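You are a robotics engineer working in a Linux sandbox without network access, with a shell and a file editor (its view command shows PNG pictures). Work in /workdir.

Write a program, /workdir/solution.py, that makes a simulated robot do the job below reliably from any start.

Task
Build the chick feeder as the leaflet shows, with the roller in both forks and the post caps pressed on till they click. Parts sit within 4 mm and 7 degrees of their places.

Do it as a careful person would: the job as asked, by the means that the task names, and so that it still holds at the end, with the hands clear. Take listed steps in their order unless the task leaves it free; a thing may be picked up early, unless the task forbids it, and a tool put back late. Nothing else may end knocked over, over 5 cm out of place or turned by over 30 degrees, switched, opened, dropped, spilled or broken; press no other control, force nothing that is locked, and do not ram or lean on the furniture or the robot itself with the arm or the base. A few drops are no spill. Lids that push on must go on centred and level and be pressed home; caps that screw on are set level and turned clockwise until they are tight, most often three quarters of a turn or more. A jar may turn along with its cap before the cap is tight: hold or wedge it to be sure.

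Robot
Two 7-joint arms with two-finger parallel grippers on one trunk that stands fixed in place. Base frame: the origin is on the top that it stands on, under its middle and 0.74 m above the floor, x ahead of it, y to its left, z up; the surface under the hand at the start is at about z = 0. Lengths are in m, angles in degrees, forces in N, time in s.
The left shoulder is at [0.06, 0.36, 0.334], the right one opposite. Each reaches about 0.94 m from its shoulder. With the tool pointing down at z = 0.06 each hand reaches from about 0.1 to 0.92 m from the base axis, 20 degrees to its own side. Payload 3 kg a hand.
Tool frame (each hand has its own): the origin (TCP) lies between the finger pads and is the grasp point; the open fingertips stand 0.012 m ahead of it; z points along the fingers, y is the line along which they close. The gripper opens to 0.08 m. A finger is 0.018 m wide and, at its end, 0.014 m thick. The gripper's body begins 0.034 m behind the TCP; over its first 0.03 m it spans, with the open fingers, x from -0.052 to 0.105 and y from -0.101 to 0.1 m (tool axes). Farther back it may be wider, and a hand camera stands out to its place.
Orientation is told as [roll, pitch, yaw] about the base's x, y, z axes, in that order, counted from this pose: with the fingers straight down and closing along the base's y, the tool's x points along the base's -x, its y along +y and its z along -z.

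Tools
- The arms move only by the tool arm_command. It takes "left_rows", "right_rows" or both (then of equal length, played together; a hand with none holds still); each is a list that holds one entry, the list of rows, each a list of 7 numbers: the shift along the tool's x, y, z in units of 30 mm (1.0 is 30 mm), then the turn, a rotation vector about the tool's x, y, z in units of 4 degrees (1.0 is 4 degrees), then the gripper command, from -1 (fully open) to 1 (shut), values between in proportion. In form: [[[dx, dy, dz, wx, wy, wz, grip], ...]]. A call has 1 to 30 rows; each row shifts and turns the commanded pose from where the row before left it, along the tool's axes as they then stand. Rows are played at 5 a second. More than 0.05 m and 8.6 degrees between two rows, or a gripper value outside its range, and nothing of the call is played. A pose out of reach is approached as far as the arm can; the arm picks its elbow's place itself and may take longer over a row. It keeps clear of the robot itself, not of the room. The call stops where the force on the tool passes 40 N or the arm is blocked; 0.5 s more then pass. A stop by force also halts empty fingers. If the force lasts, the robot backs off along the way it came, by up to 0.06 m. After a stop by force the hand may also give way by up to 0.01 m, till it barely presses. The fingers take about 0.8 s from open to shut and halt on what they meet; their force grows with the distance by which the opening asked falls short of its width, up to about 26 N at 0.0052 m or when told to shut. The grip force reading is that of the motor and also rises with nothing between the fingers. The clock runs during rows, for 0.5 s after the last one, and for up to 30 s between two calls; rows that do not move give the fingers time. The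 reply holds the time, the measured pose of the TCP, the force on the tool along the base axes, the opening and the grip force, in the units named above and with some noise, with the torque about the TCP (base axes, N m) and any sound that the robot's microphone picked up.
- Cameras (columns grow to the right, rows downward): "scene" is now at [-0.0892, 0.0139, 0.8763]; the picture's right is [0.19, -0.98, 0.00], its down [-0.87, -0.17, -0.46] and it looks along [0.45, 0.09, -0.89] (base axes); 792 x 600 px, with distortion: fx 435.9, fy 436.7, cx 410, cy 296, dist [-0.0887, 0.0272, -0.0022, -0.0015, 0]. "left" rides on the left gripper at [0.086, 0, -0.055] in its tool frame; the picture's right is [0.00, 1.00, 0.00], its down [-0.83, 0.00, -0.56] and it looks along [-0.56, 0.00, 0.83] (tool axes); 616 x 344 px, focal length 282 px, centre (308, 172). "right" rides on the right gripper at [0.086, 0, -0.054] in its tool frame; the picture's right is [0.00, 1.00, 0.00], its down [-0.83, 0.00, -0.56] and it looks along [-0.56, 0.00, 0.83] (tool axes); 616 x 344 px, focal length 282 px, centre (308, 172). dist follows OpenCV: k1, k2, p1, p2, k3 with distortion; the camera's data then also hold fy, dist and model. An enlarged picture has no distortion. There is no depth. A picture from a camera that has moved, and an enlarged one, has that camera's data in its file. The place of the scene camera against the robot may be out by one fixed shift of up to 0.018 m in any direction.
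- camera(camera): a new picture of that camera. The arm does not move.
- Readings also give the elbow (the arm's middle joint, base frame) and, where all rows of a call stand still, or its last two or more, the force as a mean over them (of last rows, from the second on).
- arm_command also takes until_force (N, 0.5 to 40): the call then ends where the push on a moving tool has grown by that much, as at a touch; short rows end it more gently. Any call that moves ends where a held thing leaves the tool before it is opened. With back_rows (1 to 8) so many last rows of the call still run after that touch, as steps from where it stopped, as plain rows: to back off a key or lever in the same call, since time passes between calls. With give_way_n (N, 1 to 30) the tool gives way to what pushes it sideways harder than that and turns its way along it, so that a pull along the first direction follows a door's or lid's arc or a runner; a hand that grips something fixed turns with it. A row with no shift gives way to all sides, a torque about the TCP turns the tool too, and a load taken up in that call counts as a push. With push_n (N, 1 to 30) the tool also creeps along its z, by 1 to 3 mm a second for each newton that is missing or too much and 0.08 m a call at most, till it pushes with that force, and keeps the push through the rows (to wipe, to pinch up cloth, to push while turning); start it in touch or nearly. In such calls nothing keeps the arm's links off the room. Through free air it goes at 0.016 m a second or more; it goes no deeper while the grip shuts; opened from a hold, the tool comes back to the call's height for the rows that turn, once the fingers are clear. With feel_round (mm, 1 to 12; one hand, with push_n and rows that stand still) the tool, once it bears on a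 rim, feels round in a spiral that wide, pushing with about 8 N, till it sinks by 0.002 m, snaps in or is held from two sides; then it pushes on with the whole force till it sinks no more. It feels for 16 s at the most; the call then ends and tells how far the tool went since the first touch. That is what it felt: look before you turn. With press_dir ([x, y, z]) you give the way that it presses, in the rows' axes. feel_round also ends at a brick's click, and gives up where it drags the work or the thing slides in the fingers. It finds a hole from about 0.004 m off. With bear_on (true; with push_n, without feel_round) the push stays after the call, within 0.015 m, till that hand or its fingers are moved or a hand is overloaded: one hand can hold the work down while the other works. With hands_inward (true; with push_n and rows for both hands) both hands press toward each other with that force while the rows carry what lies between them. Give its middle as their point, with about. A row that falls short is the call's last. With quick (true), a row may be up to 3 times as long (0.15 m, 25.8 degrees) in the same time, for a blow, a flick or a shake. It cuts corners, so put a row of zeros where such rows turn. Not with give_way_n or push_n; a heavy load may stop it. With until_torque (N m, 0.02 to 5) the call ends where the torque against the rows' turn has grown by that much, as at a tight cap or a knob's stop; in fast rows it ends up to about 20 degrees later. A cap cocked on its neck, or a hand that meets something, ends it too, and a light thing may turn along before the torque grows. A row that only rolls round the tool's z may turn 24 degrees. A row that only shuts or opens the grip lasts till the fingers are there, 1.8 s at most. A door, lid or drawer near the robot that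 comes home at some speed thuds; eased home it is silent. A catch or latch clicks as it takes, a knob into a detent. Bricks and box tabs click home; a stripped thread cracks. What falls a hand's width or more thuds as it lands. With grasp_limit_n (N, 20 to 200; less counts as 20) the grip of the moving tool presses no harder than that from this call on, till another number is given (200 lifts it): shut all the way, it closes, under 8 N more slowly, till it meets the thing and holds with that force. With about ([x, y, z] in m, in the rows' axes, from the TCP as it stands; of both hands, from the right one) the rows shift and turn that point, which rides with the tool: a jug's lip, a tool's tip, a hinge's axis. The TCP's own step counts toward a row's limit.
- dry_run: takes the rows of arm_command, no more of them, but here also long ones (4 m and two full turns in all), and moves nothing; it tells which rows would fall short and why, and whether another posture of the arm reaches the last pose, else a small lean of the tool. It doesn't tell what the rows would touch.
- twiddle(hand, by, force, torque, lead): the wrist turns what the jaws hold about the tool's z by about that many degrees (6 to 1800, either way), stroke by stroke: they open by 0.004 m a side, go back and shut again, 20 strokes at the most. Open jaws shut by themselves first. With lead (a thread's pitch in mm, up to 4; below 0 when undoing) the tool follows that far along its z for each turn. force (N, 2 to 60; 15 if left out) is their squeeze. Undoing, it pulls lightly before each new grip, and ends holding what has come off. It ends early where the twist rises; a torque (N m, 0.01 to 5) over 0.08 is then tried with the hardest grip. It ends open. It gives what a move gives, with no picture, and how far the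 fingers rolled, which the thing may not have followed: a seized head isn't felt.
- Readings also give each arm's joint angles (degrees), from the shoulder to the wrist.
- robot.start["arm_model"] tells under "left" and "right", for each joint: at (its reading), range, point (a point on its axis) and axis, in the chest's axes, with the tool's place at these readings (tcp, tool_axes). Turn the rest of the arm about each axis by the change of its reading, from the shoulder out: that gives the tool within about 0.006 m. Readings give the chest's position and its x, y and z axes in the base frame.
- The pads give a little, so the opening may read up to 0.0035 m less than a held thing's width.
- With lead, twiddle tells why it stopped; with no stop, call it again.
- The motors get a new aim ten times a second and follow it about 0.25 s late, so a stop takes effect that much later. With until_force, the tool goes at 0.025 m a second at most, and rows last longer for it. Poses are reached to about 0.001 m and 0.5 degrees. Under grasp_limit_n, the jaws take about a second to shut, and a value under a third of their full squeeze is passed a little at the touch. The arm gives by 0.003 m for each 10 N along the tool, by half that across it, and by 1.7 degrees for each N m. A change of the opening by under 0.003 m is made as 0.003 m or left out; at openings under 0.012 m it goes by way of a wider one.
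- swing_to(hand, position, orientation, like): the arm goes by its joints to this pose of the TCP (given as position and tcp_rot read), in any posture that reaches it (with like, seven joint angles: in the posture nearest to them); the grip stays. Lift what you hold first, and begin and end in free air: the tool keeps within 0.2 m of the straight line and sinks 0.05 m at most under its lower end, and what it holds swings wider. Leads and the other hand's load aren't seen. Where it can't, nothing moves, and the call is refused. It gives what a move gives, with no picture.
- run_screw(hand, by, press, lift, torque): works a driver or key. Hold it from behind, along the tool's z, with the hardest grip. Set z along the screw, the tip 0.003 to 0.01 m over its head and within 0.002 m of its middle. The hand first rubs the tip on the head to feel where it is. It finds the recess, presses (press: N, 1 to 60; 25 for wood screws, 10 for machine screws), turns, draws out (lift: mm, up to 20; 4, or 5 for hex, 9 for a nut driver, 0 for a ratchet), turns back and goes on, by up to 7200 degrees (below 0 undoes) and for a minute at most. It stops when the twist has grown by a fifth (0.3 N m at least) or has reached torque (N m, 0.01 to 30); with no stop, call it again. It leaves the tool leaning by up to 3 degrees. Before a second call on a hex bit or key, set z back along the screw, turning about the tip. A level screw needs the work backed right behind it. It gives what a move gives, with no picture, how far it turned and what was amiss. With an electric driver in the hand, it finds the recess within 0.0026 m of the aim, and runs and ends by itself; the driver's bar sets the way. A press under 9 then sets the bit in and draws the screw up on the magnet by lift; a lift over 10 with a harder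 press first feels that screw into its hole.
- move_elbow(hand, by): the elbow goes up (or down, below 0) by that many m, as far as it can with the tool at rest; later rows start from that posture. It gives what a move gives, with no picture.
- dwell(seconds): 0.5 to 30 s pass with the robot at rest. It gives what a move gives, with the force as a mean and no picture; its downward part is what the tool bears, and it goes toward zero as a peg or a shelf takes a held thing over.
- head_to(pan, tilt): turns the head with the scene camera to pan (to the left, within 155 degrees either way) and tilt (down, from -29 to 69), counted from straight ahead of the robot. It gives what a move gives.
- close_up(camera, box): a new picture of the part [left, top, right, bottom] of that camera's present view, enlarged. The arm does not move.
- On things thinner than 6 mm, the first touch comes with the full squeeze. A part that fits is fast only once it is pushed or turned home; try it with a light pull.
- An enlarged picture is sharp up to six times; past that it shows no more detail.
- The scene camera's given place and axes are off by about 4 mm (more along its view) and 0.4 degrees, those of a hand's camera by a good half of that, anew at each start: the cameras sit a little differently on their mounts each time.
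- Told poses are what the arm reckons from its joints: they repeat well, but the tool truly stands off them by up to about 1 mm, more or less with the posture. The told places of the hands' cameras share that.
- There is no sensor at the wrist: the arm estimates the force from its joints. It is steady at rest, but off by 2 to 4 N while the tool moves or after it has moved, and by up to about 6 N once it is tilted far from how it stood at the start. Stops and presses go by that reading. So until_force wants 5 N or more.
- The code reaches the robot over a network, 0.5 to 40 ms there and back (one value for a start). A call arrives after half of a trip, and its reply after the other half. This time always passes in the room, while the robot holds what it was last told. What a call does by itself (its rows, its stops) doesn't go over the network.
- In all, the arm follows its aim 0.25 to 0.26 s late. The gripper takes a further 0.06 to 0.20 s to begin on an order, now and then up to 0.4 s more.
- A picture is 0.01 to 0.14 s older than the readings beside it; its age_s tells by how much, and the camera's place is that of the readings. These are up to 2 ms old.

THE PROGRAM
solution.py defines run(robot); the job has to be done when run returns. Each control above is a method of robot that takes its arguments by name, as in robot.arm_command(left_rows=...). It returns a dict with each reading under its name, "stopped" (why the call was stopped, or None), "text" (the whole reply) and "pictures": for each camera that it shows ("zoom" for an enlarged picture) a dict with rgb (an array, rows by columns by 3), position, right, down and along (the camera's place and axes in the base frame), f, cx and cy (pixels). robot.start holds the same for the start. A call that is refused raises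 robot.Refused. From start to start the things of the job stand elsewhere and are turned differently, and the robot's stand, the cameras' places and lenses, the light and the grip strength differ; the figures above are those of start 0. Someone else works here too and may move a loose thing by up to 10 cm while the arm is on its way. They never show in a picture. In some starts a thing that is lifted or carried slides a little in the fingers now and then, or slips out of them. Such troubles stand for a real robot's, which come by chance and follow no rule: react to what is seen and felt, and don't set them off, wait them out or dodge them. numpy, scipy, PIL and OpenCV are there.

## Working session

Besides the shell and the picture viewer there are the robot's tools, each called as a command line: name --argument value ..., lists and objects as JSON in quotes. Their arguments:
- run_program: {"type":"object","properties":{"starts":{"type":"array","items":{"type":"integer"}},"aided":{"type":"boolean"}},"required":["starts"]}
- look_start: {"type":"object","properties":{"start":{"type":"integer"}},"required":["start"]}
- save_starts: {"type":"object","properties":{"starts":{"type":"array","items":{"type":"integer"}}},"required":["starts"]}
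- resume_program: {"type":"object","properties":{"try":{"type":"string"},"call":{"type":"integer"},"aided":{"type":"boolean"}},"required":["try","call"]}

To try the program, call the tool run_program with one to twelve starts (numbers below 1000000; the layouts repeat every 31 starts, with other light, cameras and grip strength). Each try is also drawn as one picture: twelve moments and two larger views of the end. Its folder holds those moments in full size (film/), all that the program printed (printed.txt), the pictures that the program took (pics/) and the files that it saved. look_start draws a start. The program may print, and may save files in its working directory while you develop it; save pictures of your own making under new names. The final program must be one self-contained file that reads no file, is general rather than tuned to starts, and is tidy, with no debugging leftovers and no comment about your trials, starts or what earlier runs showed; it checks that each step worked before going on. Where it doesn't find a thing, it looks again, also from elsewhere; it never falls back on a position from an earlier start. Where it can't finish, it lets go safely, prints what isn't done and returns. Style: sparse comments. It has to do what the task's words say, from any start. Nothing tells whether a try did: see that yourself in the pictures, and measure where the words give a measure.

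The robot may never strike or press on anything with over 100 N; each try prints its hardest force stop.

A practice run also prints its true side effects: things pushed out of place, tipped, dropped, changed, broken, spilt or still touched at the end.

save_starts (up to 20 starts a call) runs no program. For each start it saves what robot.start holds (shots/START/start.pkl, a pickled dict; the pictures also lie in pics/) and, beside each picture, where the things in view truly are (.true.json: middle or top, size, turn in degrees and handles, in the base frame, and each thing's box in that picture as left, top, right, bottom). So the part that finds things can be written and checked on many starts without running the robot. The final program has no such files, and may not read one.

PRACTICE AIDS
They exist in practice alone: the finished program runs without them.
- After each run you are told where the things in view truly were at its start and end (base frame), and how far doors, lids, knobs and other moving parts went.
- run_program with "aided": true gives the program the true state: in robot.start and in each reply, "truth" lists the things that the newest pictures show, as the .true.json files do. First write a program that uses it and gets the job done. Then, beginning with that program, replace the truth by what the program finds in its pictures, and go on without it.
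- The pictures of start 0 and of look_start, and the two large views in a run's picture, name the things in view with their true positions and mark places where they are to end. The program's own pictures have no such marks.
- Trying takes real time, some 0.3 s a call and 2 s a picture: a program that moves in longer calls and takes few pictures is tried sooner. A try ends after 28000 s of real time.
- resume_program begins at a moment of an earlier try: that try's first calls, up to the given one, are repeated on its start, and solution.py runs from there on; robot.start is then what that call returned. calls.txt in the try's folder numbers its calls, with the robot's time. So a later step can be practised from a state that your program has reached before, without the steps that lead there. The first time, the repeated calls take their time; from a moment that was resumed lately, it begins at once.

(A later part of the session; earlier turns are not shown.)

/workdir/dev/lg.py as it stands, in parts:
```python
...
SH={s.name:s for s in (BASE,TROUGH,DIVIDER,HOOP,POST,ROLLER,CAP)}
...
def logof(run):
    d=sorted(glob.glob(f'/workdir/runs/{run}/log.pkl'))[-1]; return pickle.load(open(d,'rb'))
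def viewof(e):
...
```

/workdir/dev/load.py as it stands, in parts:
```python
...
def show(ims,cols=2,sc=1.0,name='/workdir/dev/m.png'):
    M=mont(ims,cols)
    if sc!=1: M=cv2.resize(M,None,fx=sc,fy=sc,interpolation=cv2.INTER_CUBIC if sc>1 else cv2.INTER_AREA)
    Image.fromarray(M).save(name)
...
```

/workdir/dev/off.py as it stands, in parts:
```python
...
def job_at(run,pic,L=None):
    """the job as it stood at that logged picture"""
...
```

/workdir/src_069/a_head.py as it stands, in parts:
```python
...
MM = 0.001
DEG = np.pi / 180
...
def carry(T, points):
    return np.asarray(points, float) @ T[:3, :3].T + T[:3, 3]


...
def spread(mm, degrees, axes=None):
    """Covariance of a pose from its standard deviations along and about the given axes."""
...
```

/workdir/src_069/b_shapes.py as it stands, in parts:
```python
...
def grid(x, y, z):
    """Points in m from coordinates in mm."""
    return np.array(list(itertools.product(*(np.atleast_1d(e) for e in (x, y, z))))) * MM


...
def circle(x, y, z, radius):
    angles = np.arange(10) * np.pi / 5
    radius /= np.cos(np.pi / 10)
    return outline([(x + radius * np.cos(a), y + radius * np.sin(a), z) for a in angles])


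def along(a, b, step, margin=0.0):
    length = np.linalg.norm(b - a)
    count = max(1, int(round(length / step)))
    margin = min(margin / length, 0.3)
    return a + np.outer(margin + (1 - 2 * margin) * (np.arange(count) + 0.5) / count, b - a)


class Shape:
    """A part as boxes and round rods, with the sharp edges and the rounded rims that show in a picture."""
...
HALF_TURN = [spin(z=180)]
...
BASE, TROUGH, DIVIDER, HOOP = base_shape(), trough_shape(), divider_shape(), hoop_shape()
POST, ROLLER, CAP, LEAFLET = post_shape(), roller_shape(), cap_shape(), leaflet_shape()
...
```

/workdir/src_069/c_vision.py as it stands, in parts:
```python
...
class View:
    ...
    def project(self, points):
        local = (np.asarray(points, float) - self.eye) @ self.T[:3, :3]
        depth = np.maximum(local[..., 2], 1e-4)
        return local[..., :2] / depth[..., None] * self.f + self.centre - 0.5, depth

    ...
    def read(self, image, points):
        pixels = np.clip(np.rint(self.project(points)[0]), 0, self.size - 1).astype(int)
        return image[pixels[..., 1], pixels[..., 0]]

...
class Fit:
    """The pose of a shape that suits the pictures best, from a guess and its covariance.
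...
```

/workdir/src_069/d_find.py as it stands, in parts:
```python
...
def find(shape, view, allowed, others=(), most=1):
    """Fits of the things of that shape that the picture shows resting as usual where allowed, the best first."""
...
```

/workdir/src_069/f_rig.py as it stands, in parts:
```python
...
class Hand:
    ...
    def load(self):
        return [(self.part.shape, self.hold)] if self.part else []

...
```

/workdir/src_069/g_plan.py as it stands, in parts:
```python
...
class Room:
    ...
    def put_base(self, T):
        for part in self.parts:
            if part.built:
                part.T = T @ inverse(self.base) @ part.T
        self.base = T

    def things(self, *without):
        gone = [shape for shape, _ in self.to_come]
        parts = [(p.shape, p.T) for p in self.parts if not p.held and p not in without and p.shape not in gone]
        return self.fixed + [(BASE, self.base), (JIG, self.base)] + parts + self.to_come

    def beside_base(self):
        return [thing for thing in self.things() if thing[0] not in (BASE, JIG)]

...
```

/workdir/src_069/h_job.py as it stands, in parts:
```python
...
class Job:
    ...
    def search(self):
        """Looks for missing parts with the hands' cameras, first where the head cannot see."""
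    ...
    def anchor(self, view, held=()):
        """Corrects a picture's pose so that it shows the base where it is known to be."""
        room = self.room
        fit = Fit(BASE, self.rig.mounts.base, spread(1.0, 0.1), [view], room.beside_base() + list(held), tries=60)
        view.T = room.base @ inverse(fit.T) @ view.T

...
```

```bash
cd /workdir; cat > dev/t102.py <<'E'
import pickle,sys,glob,numpy as np
for d in sys.argv[1:]:
    L=pickle.load(open(f'/workdir/runs/{d}/log.pkl','rb'))
    print('==',d, list(L[0].keys()))
    base=None; last=None
    for i,e in enumerate(L):
        th=e['truth'] or []
        b=[x for x in th if x['name']=='feeder base']
        if b and base is None: base=np.array(b[0]['centre'])
        if base is None: continue
        s=''
        for x in th:
            c=(np.array(x['centre'])-base)*1000
            if x['name'] in('guard roller','forked post','post cap','feeder base') and abs(c[0])<20 and abs(c[1])<160:
                s+=' %s[%.0f %.0f %.0f t%d]'%(x['name'].split()[-1],*c,x['tilt'])
        if 'roller' in s or 'cap' in s:
            print(i,e.get('n'),e.get('cam'),s)
E
python3 dev/t102.py 077_start281 | cut -c1-200; grep -n "roller" -A60 runs/077_start281/log.txt | tail -75 | cut -c1-170
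```

```text
== 077_start281 ['position', 'right', 'down', 'along', 'f', 'cx', 'cy', 'fy', 'dist', 'model', 'age_s', 'jpg', 'cam', 'tag', 'truth', 'call', 'mend', 'balance', 'hands', 'base', 'parts']
128 None right  post[0 143 68 t0] post[0 -143 68 t0] roller[0 1 253 t0] base[0 0 0 t0]
129 None scene  post[0 143 68 t0] post[0 -143 68 t0] roller[0 1 252 t0] base[0 0 0 t0]
130 None right  post[0 143 68 t0] post[0 -143 68 t0] roller[-1 2 155 t0] base[0 0 0 t0]
131 None scene  post[0 143 68 t0] post[0 -143 68 t0] roller[-1 2 155 t0] base[0 0 0 t0]
132 None right  post[0 143 67 t0] post[0 -142 67 t0] roller[0 2 117 t0] base[0 0 0 t0]
133 None scene  post[0 143 67 t0] post[0 -142 67 t0] roller[0 2 117 t0] base[0 0 0 t0]
134 None right  post[0 143 68 t0] post[0 -143 68 t0] roller[0 2 117 t0] base[0 0 0 t0]
135 None left  post[0 143 68 t0] post[0 -143 68 t0] roller[0 2 117 t0] base[0 0 0 t0]
136 None left  post[0 143 68 t0] post[0 -143 68 t0] roller[0 2 117 t0] base[0 0 0 t0]
137 None scene  post[0 143 68 t0] post[0 -143 68 t0] roller[0 2 117 t0]
138 None scene  post[0 143 68 t0] post[0 -143 68 t0] roller[0 2 117 t0]
139 None scene  post[0 143 68 t0] post[0 -143 68 t0] roller[0 2 117 t0]
140 None scene  post[0 143 68 t0] post[0 -143 68 t0] roller[0 2 117 t0]
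141 None scene  post[0 143 68 t0] post[0 -143 68 t0] roller[0 2 117 t0]
142 None scene  post[0 143 68 t0] post[0 -143 68 t0] roller[0 2 117 t0]
143 None scene  post[0 143 68 t0] post[0 -143 68 t0] roller[0 2 117 t0]
144 None right  post[0 143 68 t0] post[0 -143 68 t0] roller[0 2 117 t0] base[0 0 0 t0]
145 None right  post[0 143 68 t0] post[0 -143 68 t0] roller[0 2 117 t0] base[0 0 0 t0]
146 None right  post[0 143 68 t0] post[0 -143 68 t0] roller[0 2 117 t0] base[0 0 0 t0]
147 None right  post[0 143 68 t0] post[0 -143 68 t0] roller[0 2 117 t0] cap[0 -143 196 t1] base[0 0 0 t0]
148 None scene  post[0 143 68 t0] post[0 -143 68 t0] roller[0 2 117 t0] cap[0 -143 196 t1] base[0 0 0 t0]
149 None right  post[0 143 68 t0] post[0 -143 68 t0] roller[0 2 117 t0] cap[0 -143 153 t0] base[0 0 0 t0]
150 None scene  post[0 143 68 t0] post[0 -143 68 t0] roller[0 2 117 t0] cap[0 -143 153 t0] base[0 0 0 t0]
151 None right  post[0 143 68 t0] post[0 -142 68 t0] roller[0 2 117 t0] cap[0 -143 141 t0] base[0 0 0 t0]
152 None left  post[0 143 68 t0] post[0 -142 68 t0] roller[0 2 117 t0] cap[0 -143 141 t0] base[0 0 0 t0]
153 None left  post[0 143 68 t0] post[0 -142 68 t0] roller[0 2 117 t0] cap[0 -143 141 t0] base[0 0 0 t0]
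154 None left  post[0 143 68 t0] post[0 -142 68 t0] roller[0 2 117 t0] cap[0 -143 141 t0] base[0 0 0 t0]
155 None left  post[0 143 68 t0] post[0 -142 68 t0] roller[0 2 117 t0] cap[0 -143 141 t0] cap[5 144 195 t0] base[0 0 0 t0]
156 None scene  post[0 143 68 t0] post[0 -142 68 t0] roller[0 2 117 t0] cap[0 -143 141 t0] cap[5 144 195 t0] base[0 0 0 t0]
157 None left  post[0 143 68 t0] post[0 -142 68 t0] roller[0 2 117 t0] cap[0 -143 141 t0] cap[-3 144 154 t0] base[0 0 0 t0]
158 None scene  post[0 143 68 t0] post[0 -142 68 t0] roller[0 2 117 t0] cap[0 -143 141 t0] cap[-3 144 154 t0] base[0 0 0 t0]
159 None left  post[0 144 68 t1] post[0 -143 68 t0] roller[0 4 117 t0] cap[0 -144 141 t0] cap[-3 144 152 t0] base[0 0 0 t0]
160 None scene  post[0 144 68 t1] post[0 -143 68 t0] roller[0 4 117 t0] cap[0 -144 141 t0] cap[-3 144 153 t0] base[0 0 0 t0]
161 None right  post[0 144 68 t1] post[0 -143 68 t0] roller[0 4 117 t0] cap[0 -144 141 t0] cap[-2 145 155 t1] base[0 0 0 t0]
162 None left  post[0 144 68 t1] post[0 -143 68 t0] roller[0 4 117 t0] cap[0 -144 141 t0] cap[-2 145 155 t1] base[0 0 0 t0]
163 None scene  post[0 144 68 t1] post[0 -143 68 t0] roller[0 4 117 t0] cap[0 -144 141 t0] cap[-2 145 155 t1] base[0 0 0 t0]
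164 None left  post[0 144 68 t1] post[0 -143 68 t0] roller[0 4 117 t0] cap[0 -143 141 t0] cap[0 145 141 t1] base[0 0 0 t0]
165 None scene  post[0 144 68 t1] post[0 -143 68 t0] roller[0 4 117 t0] cap[0 -143 141 t0] cap[0 145 141 t1]
179:#355 t=408 PICK roller right cost 0.9 tool [0.0 0.0 3.0][0.0 -0.0 0.0] part [286.7 372.5 15.0][0.0 0.0 90.1]
180-  sight pic 123 0.81 0.57 [-0.79 -0.02 -0.84][-0.38 0.00 0.19] err[0.9 0.5 1.2] tilt 0
181-  sight pic 125 0.95 0.61 [0.06 -1.86 2.32][0.63 -0.01 0.04] err[1.0 -1.4 3.5] tilt 0
182-  #366 t=418 arm_c r {'until_force': 7} [286.3 371.0 20.5] F [-0.2, -0.1, -0.3] w 0.0444  
183-  sight pic 127 0.92 0.54 [0.07 -0.47 -1.92][-0.22 -0.03 0.00] err[1.1 -1.9 1.6] tilt 0
184-  held [25.1] hold vs nominal [-0.44 -0.01 0.25][0.13 0.07 -0.23]
185-  measure pic 128 sup [0.86 0.54] [64 65 65] dhold [-0.28 0.69 -0.38][-0.23 0.02 -0.01] vs seat [-0.24 0.23 136.65][-0.33 -0.22 0.17] dbase [-0.41 0.59 -0.01] err[0.0
186-  #377 t=431 arm_c r {'until_force': 8} [385.2 -11.2 180.6] F [-0.1, -0.8, -0.3] w 0.0251  
187-  measure pic 130 sup [0.76 0.74] [75 75 75] dhold [0.00 0.37 -0.27][-0.06 -0.01 0.03] vs seat [-0.39 0.91 39.28][-0.08 -0.13 0.07] dbase [0.35 -0.00 0.01] err[1.2 -1
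188-  #386 t=438 arm_c r {'until_force': 6} [385.1 -11.7 170.8] F [1.3, -0.8, 0.5] w 0.0251  
189-  lower ->30.7 (entry 36) False
190-  enter 0 True -5.3
191-  #387 t=444 arm_c r {'until_force': 10} [385.9 -11.0 140.5] F [-0.8, -1.4, 9.0] w 0.0251  
192-  lower ->0.4 (entry 36) False
193-  measure pic 132 sup [0.80 0.79] [79 79 79] dhold [0.09 -0.72 -0.05][-0.14 -0.01 -0.07] vs seat [-0.07 -0.31 0.37][-0.32 -0.35 -0.01] dbase [0.19 -0.00 -0.03] err[0.
194-  let go, spring 4.7
195:  BUILT roller 0.79 [-0.35 -0.28 0.05][0.22 0.01 -0.02] err[0.5 -2.2 0.3] tilt 0
196-#394 t=449 PICK cap left cost 0.6 tool [0.0 0.0 15.0][0.0 -0.0 180.0] part [224.1 -160.9 0.0][0.0 0.0 36.9]
197-  sight pic 135 0.86 0.81 [-0.83 -0.79 -0.19][0.02 -0.02 -1.30] err[-0.8 -0.7 -0.2] tilt 0
198-  !! Moved the cap has been moved
199-  REVIEWED t=468 pic 144 [('cap', '[524 -203 0]'), ('cap', '[268 -94 0]')] missing []
200-#414 t=468 PICK cap right cost 1.4 tool [0.0 0.0 15.0][0.0 -0.0 90.0] part [524.3 -202.7 0.0][0.0 0.0 -30.2]
201-  sight pic 144 0.81 0.82 [0.24 0.55 -0.26][-0.00 0.02 0.38] err[0.6 -0.2 -0.3] tilt 0
202-  sight pic 145 0.86 0.82 [0.07 -0.08 0.14][-0.13 0.05 0.35] err[0.7 -0.2 -0.1] tilt 0
203-  #421 t=479 arm_c r {'until_force': 7} [524.4 -202.1 14.5] F [0.1, 0.3, 1.3] w 0.052  
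204-  sight pic 146 0.75 0.73 [-0.08 0.37 -0.45][-0.00 0.05 -0.04] err[0.6 0.1 -0.6] tilt 0
205-  held [32.9] hold vs nominal [-0.35 0.01 0.07][-0.03 0.07 0.03]
206-  measure pic 147 sup [0.76 0.00] [76 77 77] dhold [-0.12 0.24 -0.15][-0.21 0.00 0.01] vs seat [-0.50 0.47 53.83][-0.58 -0.10 0.47] dbase [-0.55 0.16 0.20] err[0.2 1.
207-  #431 t=490 arm_c r {'until_force': 8} [386.1 -153.0 179.5] F [0.6, 1.2, 1.4] w 0.0329  
208-  measure pic 149 sup [0.72 0.00] [72 73 73] dhold [-0.00 0.18 -0.03][-0.21 -0.01 0.08] vs seat [-0.03 0.25 11.59][-0.34 -0.05 -0.42] dbase [0.58 -0.29 -0.04] err[0.9
209-  #438 t=495 arm_c r {'until_force': 6} [385.8 -153.1 168.0] F [0.2, 1.2, 1.0] w 0.0329  
210-  lower ->1.5 (entry 8) False
211-  enter 0 True -6.5
212-  #439 t=496 arm_c r {'until_force': 10} [386.8 -152.6 166.9] F [-0.7, 0.0, 8.7] w 0.0329  
213-  lower ->0.4 (entry 8) False
214-  #440 t=500 arm_c r {'until_force': 24} [386.4 -153.0 165.6] F [-0.7, 1.0, 3.7] w 0.0329 stopped in row 13 (right hand): the force on the tool changed by as much as 
215-  let go, spring 0.0
216-  BUILT cap 0.80 [0.00 0.00 0.00][0.00 0.00 0.00] err[0.9 0.4 0.3] tilt 0
217-#444 t=503 PICK cap left cost 2.7 tool [0.0 0.0 15.0][0.0 -0.0 -110.0] part [268.2 -94.2 0.0][0.0 0.0 139.2]
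218-  sight pic 152 0.78 0.67 [-0.88 0.30 -0.25][-0.02 -0.04 -1.13] err[0.3 0.1 -0.2] tilt 0
219-  sight pic 153 0.76 0.70 [-0.00 -0.18 0.80][-0.03 0.04 0.02] err[0.3 -0.1 0.5] tilt 0
220-  #453 t=516 arm_c l {'until_force': 7} [267.9 -94.0 16.0] F [0.1, 0.9, -0.8] w 0.0614  
221-  sight pic 154 0.77 0.72 [0.27 0.18 -0.43][0.06 0.04 0.00] err[0.6 0.1 0.1] tilt 0
222-  held [32.9] hold vs nominal [0.30 0.04 -0.32][-0.13 0.13 0.21]
223-  measure pic 155 sup [0.82 0.00] [18 59 82] dhold [6.74 0.29 -1.23][0.03 0.02 -0.37] vs seat [7.89 0.20 52.00][-0.19 0.24 -0.72] dbase [-1.38 0.88 -0.12] err[2.6 0.1
224-  #463 t=528 arm_c l {'until_force': 8} [377.7 133.5 178.9] F [-0.2, 0.2, -0.2] w 0.0329  
225-  measure pic 157 sup [0.82 0.00] [82 83 83] dhold [-0.04 -0.06 -0.05][0.05 0.19 -0.28] vs seat [-0.95 0.39 11.64][-0.06 0.08 -0.22] dbase [0.32 -0.67 0.05] err[2.2 -
226-  #468 t=531 arm_c l {'until_force': 6} [379.8 132.0 173.5] F [-0.6, 0.6, 0.5] w 0.0329 stopped in row 8 (left hand): the force on the tool changed by as much as was 
227-  lower ->6.2 (entry 8) True
228-  #473 t=536 arm_c l {'until_force': 8} [383.3 128.0 177.7] F [-0.1, -0.7, 5.1] w 0.0329  
229-  #474 t=537 arm_c l {'until_force': 8} [380.5 131.4 178.4] F [1.9, -2.8, 8.2] w 0.0329  
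230-  #475 t=538 arm_c l {'until_force': 8} [378.0 133.3 176.8] F [1.9, -2.4, 9.1] w 0.0329  
231-  #476 t=540 arm_c l {'until_force': 8} [376.6 134.8 174.1] F [1.5, -1.8, 10.0] w 0.0329  
232-  #477 t=541 arm_c l {'until_force': 8} [378.2 132.6 173.7] F [0.2, -0.2, 9.3] w 0.0329  
233-  enter 0 False -1.5
234-  measure pic 159 sup [0.83 0.00] [83 83 83] dhold [0.19 -0.01 0.23][0.03 -0.13 -0.11] vs seat [-1.62 -0.89 9.76][0.61 -0.01 0.07] dbase [0.92 -0.00 0.10] err[2.5 0.1
235-  watch 1 t=550
236-  measure pic 161 sup [0.85 0.00 0.63] [59 76 76] dhold [-1.94 -0.05 1.11][-0.08 0.03 -0.05] vs seat [-0.66 -0.18 13.54][0.07 0.15 0.23] dbase [-0.99 0.45 -0.09] err[
237-  #490 t=554 arm_c l {'until_force': 6} [381.2 134.4 173.6] F [-0.4, -0.4, 0.8] w 0.0329 stopped in row 6 (left hand): the force on the tool changed by as much as was
238-  lower ->7.7 (entry 8) True
239-  #495 t=558 arm_c l {'until_force': 8} [375.0 131.2 173.9] F [0.1, 1.5, -0.4] w 0.0329  
240-  #496 t=559 arm_c l {'until_force': 8} [378.5 134.7 173.4] F [-1.3, 0.7, -0.3] w 0.0329  
241-  #497 t=561 arm_c l {'until_force': 8} [380.3 136.4 171.6] F [-0.4, -0.5, -0.3] w 0.0329  
242-  #498 t=562 arm_c l {'until_force': 8} [381.2 138.1 169.3] F [-0.5, 0.6, -1.1] w 0.0329  
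243-  #499 t=564 arm_c l {'until_force': 8} [379.4 135.7 168.2] F [-0.1, 0.4, -0.5] w 0.0329  
244-  enter 1 True -5.6
245-  #500 t=565 arm_c l {'until_force': 10} [380.2 135.1 166.6] F [-0.4, 0.2, 6.8] w 0.0329  
246-  lower ->0.8 (entry 8) False
247-  #501 t=568 arm_c l {'until_force': 24} [380.6 134.6 165.5] F [-0.1, -0.3, 3.0] w 0.0329 stopped in row 12 (left hand): the force on the tool changed by as much as w
248-  let go, spring 0.0
249-  BUILT cap 0.73 [0.00 0.00 0.00][0.00 0.00 0.00] err[-0.2 0.4 0.3] tilt 1
250:FINAL trough 1.0/0 divider 1.0/0 hoop 2.0/3 post 1.1/1 roller 4.0/0 cap 2.0/1
251-END t=574 calls 507 real 747 cpu 55
```

```bash
cd /workdir && cat dev/off.py | head -60; cat > dev/t103.py <<'E'
import pickle,sys,glob,re,numpy as np
rows=[]
for d in sorted(glob.glob('/workdir/runs/069_*')+glob.glob('/workdir/runs/07[167]_*')):
    txt=open(d+'/log.txt').read()
    i=txt.rfind('PICK roller',0,txt.find('BUILT roller')); j=txt.find('BUILT roller')
    seg=txt[i:j]; hand=seg.split()[2]
    ms=re.findall(r'measure pic (\d+) sup (\[.*?\]).*?err\[(.*?)\]',seg)
    L=pickle.load(open(d+'/log.pkl','rb'))
    out=[]
    for pic,sup,err in ms:
        e=L[int(pic)]; along=np.array(e['along']); s=np.sign(along[1])
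        out.append('%5.1f'%(float(err.split()[1])*s))
    print(d[-12:],hand,'looks %+d'%s,*out,re.search(r'roller ([\d.]+)/',txt[txt.find('FINAL'):]).group(1) if 'FINAL' in txt else '')
E
python3 dev/t103.py | paste - - | column -t -s$'\t'
```

```text
from lg import *
import re
class FakeRobot:
    Refused=Exception
    def __init__(s,st): s.start=st
ALL={s.name:s for s in (BASE,TROUGH,DIVIDER,HOOP,POST,ROLLER,CAP,LEAFLET,STAND)}; ALL.update({'rack '+k.name:v for k,v in RACKS.items()})
def job_at(run,pic,L=None):
    """the job as it stood at that logged picture"""
    L=L or logof(run); e=L[pic]; d=sorted(glob.glob(f'/workdir/runs/{run}/log.pkl'))[-1][:-7]
    calls=sorted(int(re.findall(r'state_(\d+)',f)[0]) for f in glob.glob(d+'state_*.pkl')); c=max([x for x in calls if x<=e['call']] or calls[:1])
    st=pickle.load(open(d+'state_%d.pkl'%c,'rb'))
    j=Job(FakeRobot(start(0))); rig=j.rig; j.room=r=Room(rig.trunk,st['low'],st['high']); j.planner=Planner(rig,r); r.base=e['base']; r.fixed=[(ALL[n] if isinstance(n,str) else Shape('fixture',n),T) for n,T in st['fixed']]
    for n,T,b,h in e['parts']:
        p=Part(ALL[n],T,None); p.rest=None if b else LOOKS[p.shape].rest[2,3]; p.built,p.held=b,h; r.parts.append(p)
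        if b: min((s for s in j.steps if s.shape is p.shape),key=lambda s:apart(r.base@s.place,T)[0]).part=p
    for h in rig.hands:
        h.T,h.width,h.q,n,h.hold=e['hands'][h.name]; h.aim=h.T
        h.part=next((p for p in r.parts if p.held and p.shape.name==n),None)
    vars(rig.mounts).update(st['mounts']); rig.balance=st['balance']
    return jbash: column: command not found
```

```bash
cd /workdir && python3 dev/t103.py | paste - -; python3 -c "
import json;t=json.load(open('shots/0/pics/000_scene.true.json')) if 0 else None" ; ls shots/0 shots/0/pics; sed -n '/^class Fit/,/^class Mounts/p' src/c_vision.py
```

```text
069_start229 right looks +1   0.2  -0.7  -0.7 1.0	069_start230 left looks -1  -1.2  -0.4  -1.3 1.0
069_start231 right looks +1  -0.7  -1.2  -2.0 3.0	069_start232 right looks +1  -0.7  -0.1  -1.3 1.0
069_start233 right looks +1  -0.9  -0.6  -2.1 2.0	069_start234 left looks -1   0.1  -0.7  -2.2 1.0
069_start235 right looks +1  -1.8  -1.3  -2.1 2.2	069_start236 left looks -1  -2.6  -1.7  -2.6 2.2
069_start237 right looks +1  -2.0  -1.0  -2.0 2.0	069_start238 right looks +1  -1.6  -1.4  -1.6 2.0
069_start239 left looks -1  -1.9  -1.8  -2.7 2.2	069_start316 right looks +1  -0.1   0.3   1.1 2.2
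071_start242 left looks -1  -1.4  -0.7  -1.9 1.0	071_start252 right looks +1  -1.8  -1.4  -2.4 2.2
071_start253 right looks +1   0.0  -0.3   0.0 1.0	071_start255 right looks +1  -0.6  -0.7  -2.6  -1.2  -0.5  -3.1 1.0
071_start256 left looks -1  -0.7  -0.0   0.8 0.0	071_start257 right looks +1  -1.4  -0.3  -1.2 2.2
071_start258 right looks +1  -0.9  -0.1  -0.6 2.2	071_start259 right looks +1  -0.4  -0.7  -1.6 2.0
071_start260 right looks +1  -1.6  -1.4  -2.4 1.0	071_start261 left looks -1  -2.0  -1.8  -1.7 2.2
071_start262 right looks +1  -1.3  -1.3  -1.1 1.0	071_start263 right looks +1   0.7   0.7  -0.6  -1.4 1.0
076_start264 right looks +1  -0.4  -0.1   0.8 1.0	076_start265 left looks -1   0.2  -0.7  -1.5 1.0
076_start266 right looks +1  -1.1  -1.1  -1.0 2.2	076_start267 right looks +1  -0.9  -0.5  -2.0 0.0
076_start268 right looks +1  -0.5  -0.8  -1.3 1.0	076_start269 right looks +1  -1.4  -0.4   2.9  -0.2  -0.0  -1.6 1.0
076_start270 left looks -1  -0.8  -0.4  -2.0 2.8	076_start271 right looks +1  -0.5  -0.6  -1.8  -1.3  -0.3  -2.0 1.0
076_start272 right looks +1  -2.3  -2.3  -1.8 2.2	076_start273 left looks -1  -0.4   0.2  -0.1 1.0
076_start274 left looks -1  -1.5  -0.9  -2.1 2.0	076_start275 right looks +1  -1.8  -2.0  -2.0 2.0
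077_start276 right looks +1  -0.9  -0.5  -1.7 1.0	077_start277 right looks +1   1.3  -0.5   2.1 1.0
077_start278 right looks +1   0.3   0.3  -1.5 1.0	077_start279 right looks +1   0.0   0.4  -0.8 2.2
077_start280 right looks +1  -1.5  -1.5  -1.9 3.0	077_start281 right looks +1  -0.7  -1.0  -2.2 4.0
077_start282 right looks +1  -1.1  -1.2  -2.7 1.4	077_start283 right looks +1   0.6   0.4  -0.4 1.0
077_start284 right looks +1  -0.8  -0.5  -2.0 1.0	077_start286 right looks +1   0.3   0.0   0.5  -0.5  -0.5   2.1 0.0
077_start287 left looks -1   0.3   0.5  -1.1 1.4	077_start288 right looks +1  -0.1  -1.1  -1.8 1.4
shots/0:
pics
start.pkl

shots/0/pics:
000_left.json
000_left.png
000_left.true.json
000_right.json
000_right.png
000_right.true.json
000_scene.json
000_scene.png
000_scene.true.json
class Fit:
    """The pose of a shape that suits the pictures best, from a guess and its covariance.

    `support` is the share of its visible edges (`extent` in all) that the pictures confirm, `supports` the same
    for each picture, `lengthwise` for the edges that tell where it lies along its own x.
    """

    def __init__(self, shape, guess, cov, views, others=(), tries=120):
        self.T, self.cov, self.support, self.lengthwise, self.extent = guess, cov, 0.0, 0.0, 0.0
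        self.supports = np.zeros(len(views))
        information = np.linalg.inv(cov)
        noise = np.random.default_rng(0).standard_normal((tries, 6))
        noise[0] = 0
        for share, count in ((1.0, tries), (0.3, tries // 3), (0.05, 1)):
            edges = Edges(shape, self.T, views, cov * share ** 2, others)
            if len(edges.weight) < 4:
                return
            reach = np.sqrt(((edges.slope[:, :6] @ cov) * edges.slope[:, :6]).sum(1).mean()) * share
            starts = noise[:max(count, 1)] @ np.linalg.cholesky(cov).T * share
            mean = offset(self.T, guess)
            deltas, score, _ = edges.solve(starts, [0.5 * reach, 0.35 * reach, 0.25 * reach, 0.15 * reach], mean, information)
            deltas = deltas[np.argsort(-score)[:12]]
            deltas, score, known = edges.solve(deltas, [0.1 * reach, 0.05 * reach, 0, 0, 0], mean, information)
            best = score.argmax()
            self.T, self.cov = nudged(self.T, deltas[best, :6]), np.linalg.inv(known[best])[:6, :6]
        confirmed = edges.match(deltas[best][None], 0.25 * MM)[1][0] * edges.weight
        self.extent = edges.weight.sum()
        self.support = confirmed.sum() / self.extent
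        self.supports = np.bincount(edges.view, confirmed, len(views)) / (
            np.bincount(edges.view, edges.weight, len(views)) + 1e-9)
        telling = (edges.slope[:, :3] @ self.T[:3, 0]) ** 2
        self.lengthwise = (confirmed @ telling + 0.2) / (edges.weight @ telling + 0.4)


class Mounts:
```

```bash
cd /workdir && sed -n 1,30p dev/lg.py | cut -c1-260; python3 - <<'E'
import json,glob
for f in glob.glob('shots/0/pics/*scene.true.json'):
    t=json.load(open(f)); t=t if isinstance(t,list) else t.get('things',t)
    print([x for x in t if 'roller' in str(x)][:1])
E
nproc
```

```text
from truth import *
import sys
SH={s.name:s for s in (BASE,TROUGH,DIVIDER,HOOP,POST,ROLLER,CAP)}
_arms=None
def logof(run):
    d=sorted(glob.glob(f'/workdir/runs/{run}/log.pkl'))[-1]; return pickle.load(open(d,'rb'))
def viewof(e):
    global _arms
    if _arms is None:
        st=start(0); chest=pose(st["chest position"], np.array(st["chest axes"]).T); _arms={n:Arm(st['arm_model'][n],chest) for n in HANDS}
    p=dict(e,rgb=cv2.imdecode(e['jpg'],1)); cam=e['cam']; B=[(MAST,np.eye(4))]+[(FOOT,shift(0.06,y)) for y in(-.36,.36)]
    for n,(T,w,q,_,_) in e['hands'].items():
        B+=hand_at(T,w,boom=cam!=n)
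        if cam!=n: B+=[(KNUCKLE,shift(*b)) for b in _arms[n].place(q[None])[1][0]]
    return View(p,cam,e['mend'][cam],B,e['balance'].get(cam,1.0))
def things_of(e):
    P=[(SH[n],T) for n,T,b,h in e['parts'] or [] if not h]+([(BASE,e['base'])] if e['base'] is not None else [])
    H=[(SH[n],T@hold) for T,w,q,n,hold in e['hands'].values() if n]
    return P,H
if __name__=='__main__':
    L=logof(sys.argv[1]); ims=[]; over=sys.argv[2][-1]=='o'
    for k in sys.argv[4:]:
        e=L[int(k)]; v=viewof(e); im=v.rgb.copy(); P,H=things_of(e)
        if over:
            for sh,T in P+H: im=draw(v,sh,T,[x for x in P+H if x[1] is not T],im,(255,255,0) if any(T is t for _,t in H) else (255,0,255))
        if im.shape[0]>400: im=cv2.resize(im,None,fx=400/im.shape[0],fy=400/im.shape[0],interpolation=cv2.INTER_AREA)
        cv2.putText(im,k+' '+e['tag'],(5,20),0,0.6,(255,255,0),1); ims.append(im)
    show(ims,int(sys.argv[2].rstrip('o')),float(sys.argv[3]))
[{'name': 'guard roller', 'centre': [0.34, 0.335, 0.017], 'size': [0.306, 0.026, 0.026], 'yaw': 0.0, 'tilt': 0, 'foot_top_z': [0.004, 0.03], 'box': [284, 226, 329, 343]}]
2
```

```bash
cd /workdir && cat > dev/t104.py <<'E'
from off import *
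cases=[]
for d in sorted(glob.glob('/workdir/runs/069_*')+glob.glob('/workdir/runs/07[167]_*')):
    txt=open(d+'/log.txt').read(); run=d.split('/')[-1]
    i=txt.rfind('PICK roller',0,txt.find('BUILT roller')); k=txt.find('BUILT roller')
    ms=[int(x) for x in re.findall(r'measure pic (\d+)',txt[i:k])][:3]
    L=logof(run); st=[]
    for pic in ms:
        if L[pic]['cam']=='scene' or L[pic+1]['cam']!='scene': break
        th=L[pic]['truth']+L[pic+1]['truth']
        r=[x for x in th if x['name']=='guard roller']; b=[x for e in L[:pic+2][::-1] for x in e['truth'] or [] if x['name']=='feeder base']
        if not r or not b: break
        j=job_at(run,pic,L); h=next(h for h in j.rig.hands if h.part); T=h.T@h.hold; room=j.room
        views=[viewof(L[pic]),viewof(L[pic+1])]
        room.put_base(j.rig.mounts.base)
        room.put_base(Fit(BASE, room.base, spread((0.9, 0.9, 0.2), (0.05, 0.05, 0.15)), views[:1], room.beside_base() + [(ROLLER, T)], tries=60).T)
        j.anchor(views[1],[(ROLLER,T)])
        true=np.array(r[0]['centre'])-b[0]['centre']; 
        st.append(dict(pic=pic,T=T,hT=h.T,vT=views[1].T,e=[{k:v for k,v in L[p].items() if k!='truth'} for p in (pic,pic+1)],things=[(s.name,t) for s,t in room.things() if s.name in SH],truey=true[1]+room.base[1,3],s=np.sign(L[pic]['along'][1]),z=r[0]['centre'][2]))
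    if len(st)==3: cases.append((run,st))
pickle.dump(cases,open('t104.pkl','wb')); print(len(cases))
E
cd dev && time python3 t104.py
cat > t105.py <<'E'
from off import *
cases=pickle.load(open('t104.pkl','rb'))
def variant(body=128.5,rim=(127.5,11.8,1.0),tip=(152.5,2.4,0.5)):
    rods = [(*grid(ends, 0, 0), radius * MM) for ends, radius in (((-body, body), 13), ((-153, -body), 3), ((body, 153), 3))]
    rims = [(a[::-1], b[::-1], rounding * MM) for x, radius, rounding in (rim, tip) for side in (-1, 1) for a, b in circle(0, 0, side * x, radius)]
    return Shape("roller", rods=rods, rims=rims, twins=HALF_TURN)
V={}
for run,st in cases:
    for k,c in enumerate(st):
        v=[viewof(e) for e in c['e']]; v[1].T=c['vT']; V[run,k]=v
def test(shape,which,k,slip=2.0):
    E=[];S=[]
    for run,st in cases:
        c=st[k]; T=c['T'].copy(); T[1,3]=c['truey']
        cov=spread((slip,0.3,slip),(0.3,slip,0.4),c['hT'])
        f=Fit(shape,T,cov,[V[run,k][i] for i in which],[(SH[n],t) for n,t in c['things']],tries=60)
        E.append((f.T[1,3]-c['truey'])/MM*c['s']); S.append(f.lengthwise)
    E=np.array(E); return 'mean %5.2f sd %.2f max %.1f lw %.2f'%(E.mean(),E.std(),np.abs(E).max(),np.mean(S))
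if __name__=='__main__':
    for k in range(3):
        for w in ([0],[1],[0,1]): print(k,w,test(ROLLER,w,k),flush=True)
E
time python3 t105.py
```

```text
47
0 [0] mean  0.01 sd 0.03 max 0.1 lw 0.50
0 [1] mean -0.56 sd 0.71 max 1.9 lw 0.58
0 [0, 1] mean -0.73 sd 0.82 max 2.8 lw 0.57
1 [0] mean  0.02 sd 0.07 max 0.4 lw 0.48
1 [1] mean -0.64 sd 0.53 max 1.9 lw 0.62
1 [0, 1] mean -0.72 sd 0.54 max 1.8 lw 0.57
2 [0] mean  0.01 sd 0.02 max 0.1 lw 0.48
2 [1] mean -1.39 sd 1.06 max 2.8 lw 0.76
2 [0, 1] mean -1.43 sd 1.13 max 2.9 lw 0.79
real	0m20.296s
user	0m18.812s
sys	0m1.381s

real	0m19.242s
user	0m18.467s
sys	0m0.794s
```

```bash
cd /workdir/dev && cat > t106.py <<'E'
from t105 import *
ims=[]
for run,st in [c for c in cases if c[0][-3:] in ('281','280','272','239')]:
  for k in (1,2):
    c=st[k]; T=c['T'].copy(); T[1,3]=c['truey']; v=V[run,k][1]
    for side in (-1,1):
        p=v.project(carry(T,grid(side*135,0,0)))[0][0]; z=5
        M=np.array([[z,0,165-z*p[0]],[0,z,120-z*p[1]]]); im=cv2.warpAffine(v.rgb,M,(330,240),flags=cv2.INTER_CUBIC)
        for x,r in ((128.5,13),(153,3)):
            a=np.arange(36)*10*DEG; P=np.c_[np.full(36,side*x),r*np.cos(a),r*np.sin(a)]*MM
            for q in v.project(carry(T,P))[0]: cv2.circle(im,tuple(np.int32(M@[*q,1])),1,(255,0,255),-1)
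        cv2.putText(im,'%s %d'%(run[-3:],k),(5,15),0,0.5,(255,255,0),1); ims.append(im)
show(ims,4,1.0)
E
python3 t106.py
```

```text
(no output)
```

View /workdir/dev/m.png

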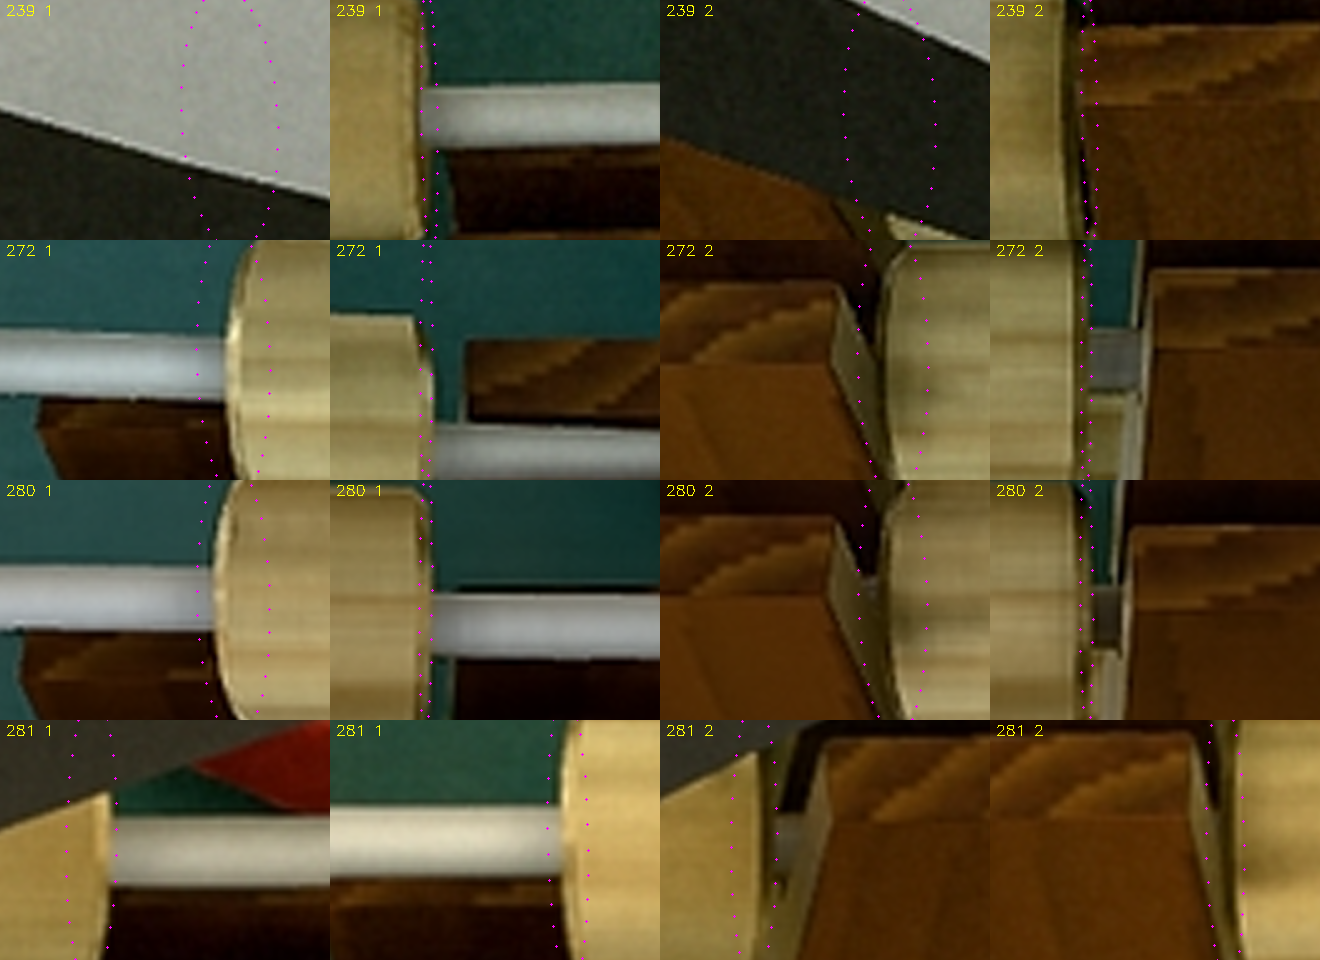

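```bash
cd /workdir/dev && cat > t107.py <<'E'
from t105 import *
import sys
for x in map(float,sys.argv[1].split(',')):
  for tip in map(float,sys.argv[2].split(',')):
    sh=variant(x+1,(x,11.8,1.0),(tip,2.4,0.5))
    print(x,tip,' | '.join(test(sh,[0,1],k) for k in range(3)),flush=True)
E
(python3 t107.py 127,126.5 152.5,152 > a.txt &  python3 t107.py 126,125.5 152.5,152 > b.txt; wait); cat a.txt b.txt; rm a.txt b.txt
```

```text
127.0 152.5 mean -0.24 sd 0.63 max 1.7 lw 0.64 | mean -0.29 sd 0.43 max 1.3 lw 0.70 | mean -1.20 sd 0.78 max 2.5 lw 0.80
127.0 152.0 mean -0.38 sd 0.78 max 2.3 lw 0.63 | mean -0.45 sd 0.47 max 1.4 lw 0.67 | mean -1.20 sd 0.78 max 2.5 lw 0.80
126.5 152.5 mean  0.04 sd 0.57 max 1.5 lw 0.71 | mean  0.01 sd 0.45 max 1.0 lw 0.77 | mean -0.85 sd 0.60 max 2.0 lw 0.79
126.5 152.0 mean -0.00 sd 0.67 max 1.9 lw 0.65 | mean  0.02 sd 0.50 max 1.1 lw 0.71 | mean -0.85 sd 0.60 max 2.0 lw 0.79
126.0 152.5 mean  0.23 sd 0.66 max 1.9 lw 0.68 | mean  0.24 sd 0.57 max 2.3 lw 0.71 | mean -0.44 sd 0.45 max 1.4 lw 0.79
126.0 152.0 mean  0.45 sd 0.66 max 2.0 lw 0.69 | mean  0.47 sd 0.57 max 1.6 lw 0.76 | mean -0.44 sd 0.45 max 1.4 lw 0.79
125.5 152.5 mean  0.47 sd 0.79 max 2.5 lw 0.63 | mean  0.52 sd 0.74 max 2.3 lw 0.63 | mean  0.04 sd 0.43 max 0.9 lw 0.79
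125.5 152.0 mean  0.90 sd 0.70 max 2.5 lw 0.70 | mean  0.90 sd 0.66 max 2.1 lw 0.76 | mean  0.04 sd 0.43 max 0.9 lw 0.79
```

```bash
cd /workdir/dev && cat > t107.py <<'E'
from t105 import *
import sys
for end,rd,tip in eval(sys.argv[1]):
    sh=variant(end,(end-rd,12.8-rd,rd),(tip-0.5,2.4,0.5))
    print(end,rd,tip,' | '.join(test(sh,[0,1],k) for k in range(3)),flush=True)
E
(python3 t107.py "[(e,r,t) for e in (126.5,) for r in (1,2) for t in (153,153.5,154)]+[(127.5,2,153.5),(127.5,2,153)]" > a.txt &  python3 t107.py "[(e,r,t) for e in (127,) for r in (0.5,1,2) for t in (153,153.5)]+[(126,1,153.5),(127,1,154)]" > b.txt; wait); cat a.txt b.txt; rm a.txt b.txt
```

```text
126.5 1 153 mean  0.47 sd 0.79 max 2.5 lw 0.63 | mean  0.52 sd 0.74 max 2.3 lw 0.63 | mean  0.04 sd 0.43 max 0.9 lw 0.79
126.5 1 153.5 mean  0.34 sd 0.98 max 2.6 lw 0.52 | mean  0.40 sd 0.71 max 1.8 lw 0.54 | mean  0.04 sd 0.43 max 0.9 lw 0.79
126.5 1 154 mean  0.55 sd 0.88 max 2.5 lw 0.47 | mean  0.52 sd 0.86 max 2.1 lw 0.48 | mean  0.04 sd 0.43 max 0.9 lw 0.79
126.5 2 153 mean  0.61 sd 0.86 max 2.4 lw 0.58 | mean  0.87 sd 0.67 max 1.9 lw 0.60 | mean  0.29 sd 0.59 max 2.6 lw 0.78
126.5 2 153.5 mean  0.70 sd 0.93 max 2.9 lw 0.50 | mean  0.69 sd 0.86 max 1.9 lw 0.52 | mean  0.29 sd 0.59 max 2.5 lw 0.78
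126.5 2 154 mean  0.90 sd 0.88 max 2.5 lw 0.46 | mean  0.88 sd 0.89 max 2.0 lw 0.48 | mean  0.30 sd 0.62 max 3.0 lw 0.78
127.5 2 153.5 mean -0.11 sd 0.64 max 1.5 lw 0.65 | mean  0.06 sd 0.47 max 1.0 lw 0.66 | mean -0.60 sd 0.66 max 1.9 lw 0.78
127.5 2 153 mean  0.14 sd 0.66 max 1.6 lw 0.71 | mean  0.18 sd 0.43 max 1.1 lw 0.77 | mean -0.60 sd 0.66 max 1.9 lw 0.78
127 0.5 153 mean  0.15 sd 0.64 max 1.9 lw 0.68 | mean  0.14 sd 0.57 max 2.3 lw 0.73 | mean -0.54 sd 0.44 max 1.5 lw 0.80
127 0.5 153.5 mean -0.12 sd 0.70 max 2.0 lw 0.65 | mean  0.01 sd 0.51 max 1.2 lw 0.66 | mean -0.54 sd 0.44 max 1.5 lw 0.80
127 1 153 mean  0.23 sd 0.66 max 1.9 lw 0.68 | mean  0.24 sd 0.57 max 2.3 lw 0.71 | mean -0.44 sd 0.45 max 1.4 lw 0.79
127 1 153.5 mean  0.01 sd 0.74 max 2.0 lw 0.63 | mean  0.12 sd 0.54 max 1.4 lw 0.63 | mean -0.44 sd 0.45 max 1.4 lw 0.79
127 2 153 mean  0.30 sd 0.66 max 1.9 lw 0.65 | mean  0.47 sd 0.55 max 1.5 lw 0.65 | mean -0.12 sd 0.63 max 2.0 lw 0.78
127 2 153.5 mean  0.11 sd 0.81 max 2.0 lw 0.57 | mean  0.36 sd 0.60 max 1.4 lw 0.57 | mean -0.12 sd 0.63 max 2.0 lw 0.78
126 1 153.5 mean  0.74 sd 1.10 max 3.0 lw 0.48 | mean  0.76 sd 1.00 max 2.5 lw 0.49 | mean  0.50 sd 0.45 max 1.3 lw 0.79
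127 1 154 mean -0.02 sd 0.86 max 2.0 lw 0.52 | mean  0.01 sd 0.69 max 1.6 lw 0.54 | mean -0.44 sd 0.45 max 1.4 lw 0.79
```

```bash
cd /workdir/dev && cat > t108.py <<'E'
import pickle,sys,glob,re,numpy as np,collections
C=collections.Counter();R=collections.Counter();D=collections.Counter();X=collections.Counter();odd=[]
for d in sorted(sum([glob.glob('/workdir/runs/%s_*'%p) for p in sys.argv[1:]],[])):
    try: txt=open(d+'/log.txt').read(); L=pickle.load(open(d+'/log.pkl','rb'))
    except Exception: continue
    if txt.count('BUILT')!=13: continue
    last={};first=None
    for e in L:
        th=e['truth'] or []
        for n in ('feeder base','guard roller'):
            for x in th:
                if x['name']==n: last[n]=np.array(x['centre'])*1000
        if 'feeder base' not in last: continue
        b=last['feeder base']
        for x in th:
            if x['name']=='post cap':
                c=np.array(x['centre'])*1000-b
                if abs(c[2]-141)<1.5 and abs(c[0])<10: last[np.sign(c[1])]=c
        if first is None and 'guard roller' in last and abs(last['guard roller'][2]-136)<1.5 and abs(last['guard roller'][0]-b[0])<5: first=round(last['guard roller'][1]-b[1])
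    if first is None or 1 not in last or -1 not in last: continue
    r=round(last['guard roller'][1]-b[1]); R[abs(r)]+=1; D[abs(r-first)]+=1
    cs=[round(abs(last[s][1])-143) for s in (-1,1)]
    for s in (-1,1): X[abs(round(last[s][0]))]+=1
    for c in cs: C[c]+=1
    if max(map(abs,cs))>=2 or abs(r)>=3: odd.append('%s roller %d->%d caps %s hooks %d'%(d[-12:],first,r,cs,len(re.findall(r'lower ->.*\(entry 8\) True',txt))))
for n,c in (('cap outward',C),('cap across',X),('roller',R),('roller drift',D)): print(n,sorted(c.items()))
print('\n'.join(odd))
E
python3 t108.py 044 046 048 051 053 055 061 062 063 069 071 076 077
```

```text
cap outward [(-3, 1), (-2, 4), (-1, 27), (0, 209), (1, 32), (2, 6), (3, 2), (4, 1)]
cap across [(0, 239), (1, 43)]
roller [(0, 28), (1, 63), (2, 44), (3, 4), (4, 1), (5, 1)]
roller drift [(0, 59), (1, 60), (2, 17), (3, 4), (7, 1)]
044_start126 roller 1->1 caps [-2, 0] hooks 2
044_start130 roller 0->-3 caps [2, 1] hooks 2
048_start149 roller 1->-1 caps [2, 0] hooks 4
051_start161 roller 2->-5 caps [4, 1] hooks 1
053_start195 roller 3->2 caps [2, 0] hooks 3
055_start189 roller 1->0 caps [0, -2] hooks 2
055_start194 roller -1->2 caps [3, 0] hooks 18
055_start198 roller 2->-1 caps [0, -3] hooks 2
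062_start218 roller 2->3 caps [0, 1] hooks 3
062_start225 roller -1->-2 caps [0, -2] hooks 3
069_start231 roller 3->3 caps [0, 2] hooks 1
069_start236 roller -3->-2 caps [1, 3] hooks 3
076_start268 roller 1->1 caps [-2, 0] hooks 2
077_start280 roller 2->3 caps [0, 2] hooks 3
077_start281 roller 2->4 caps [0, 2] hooks 2
```

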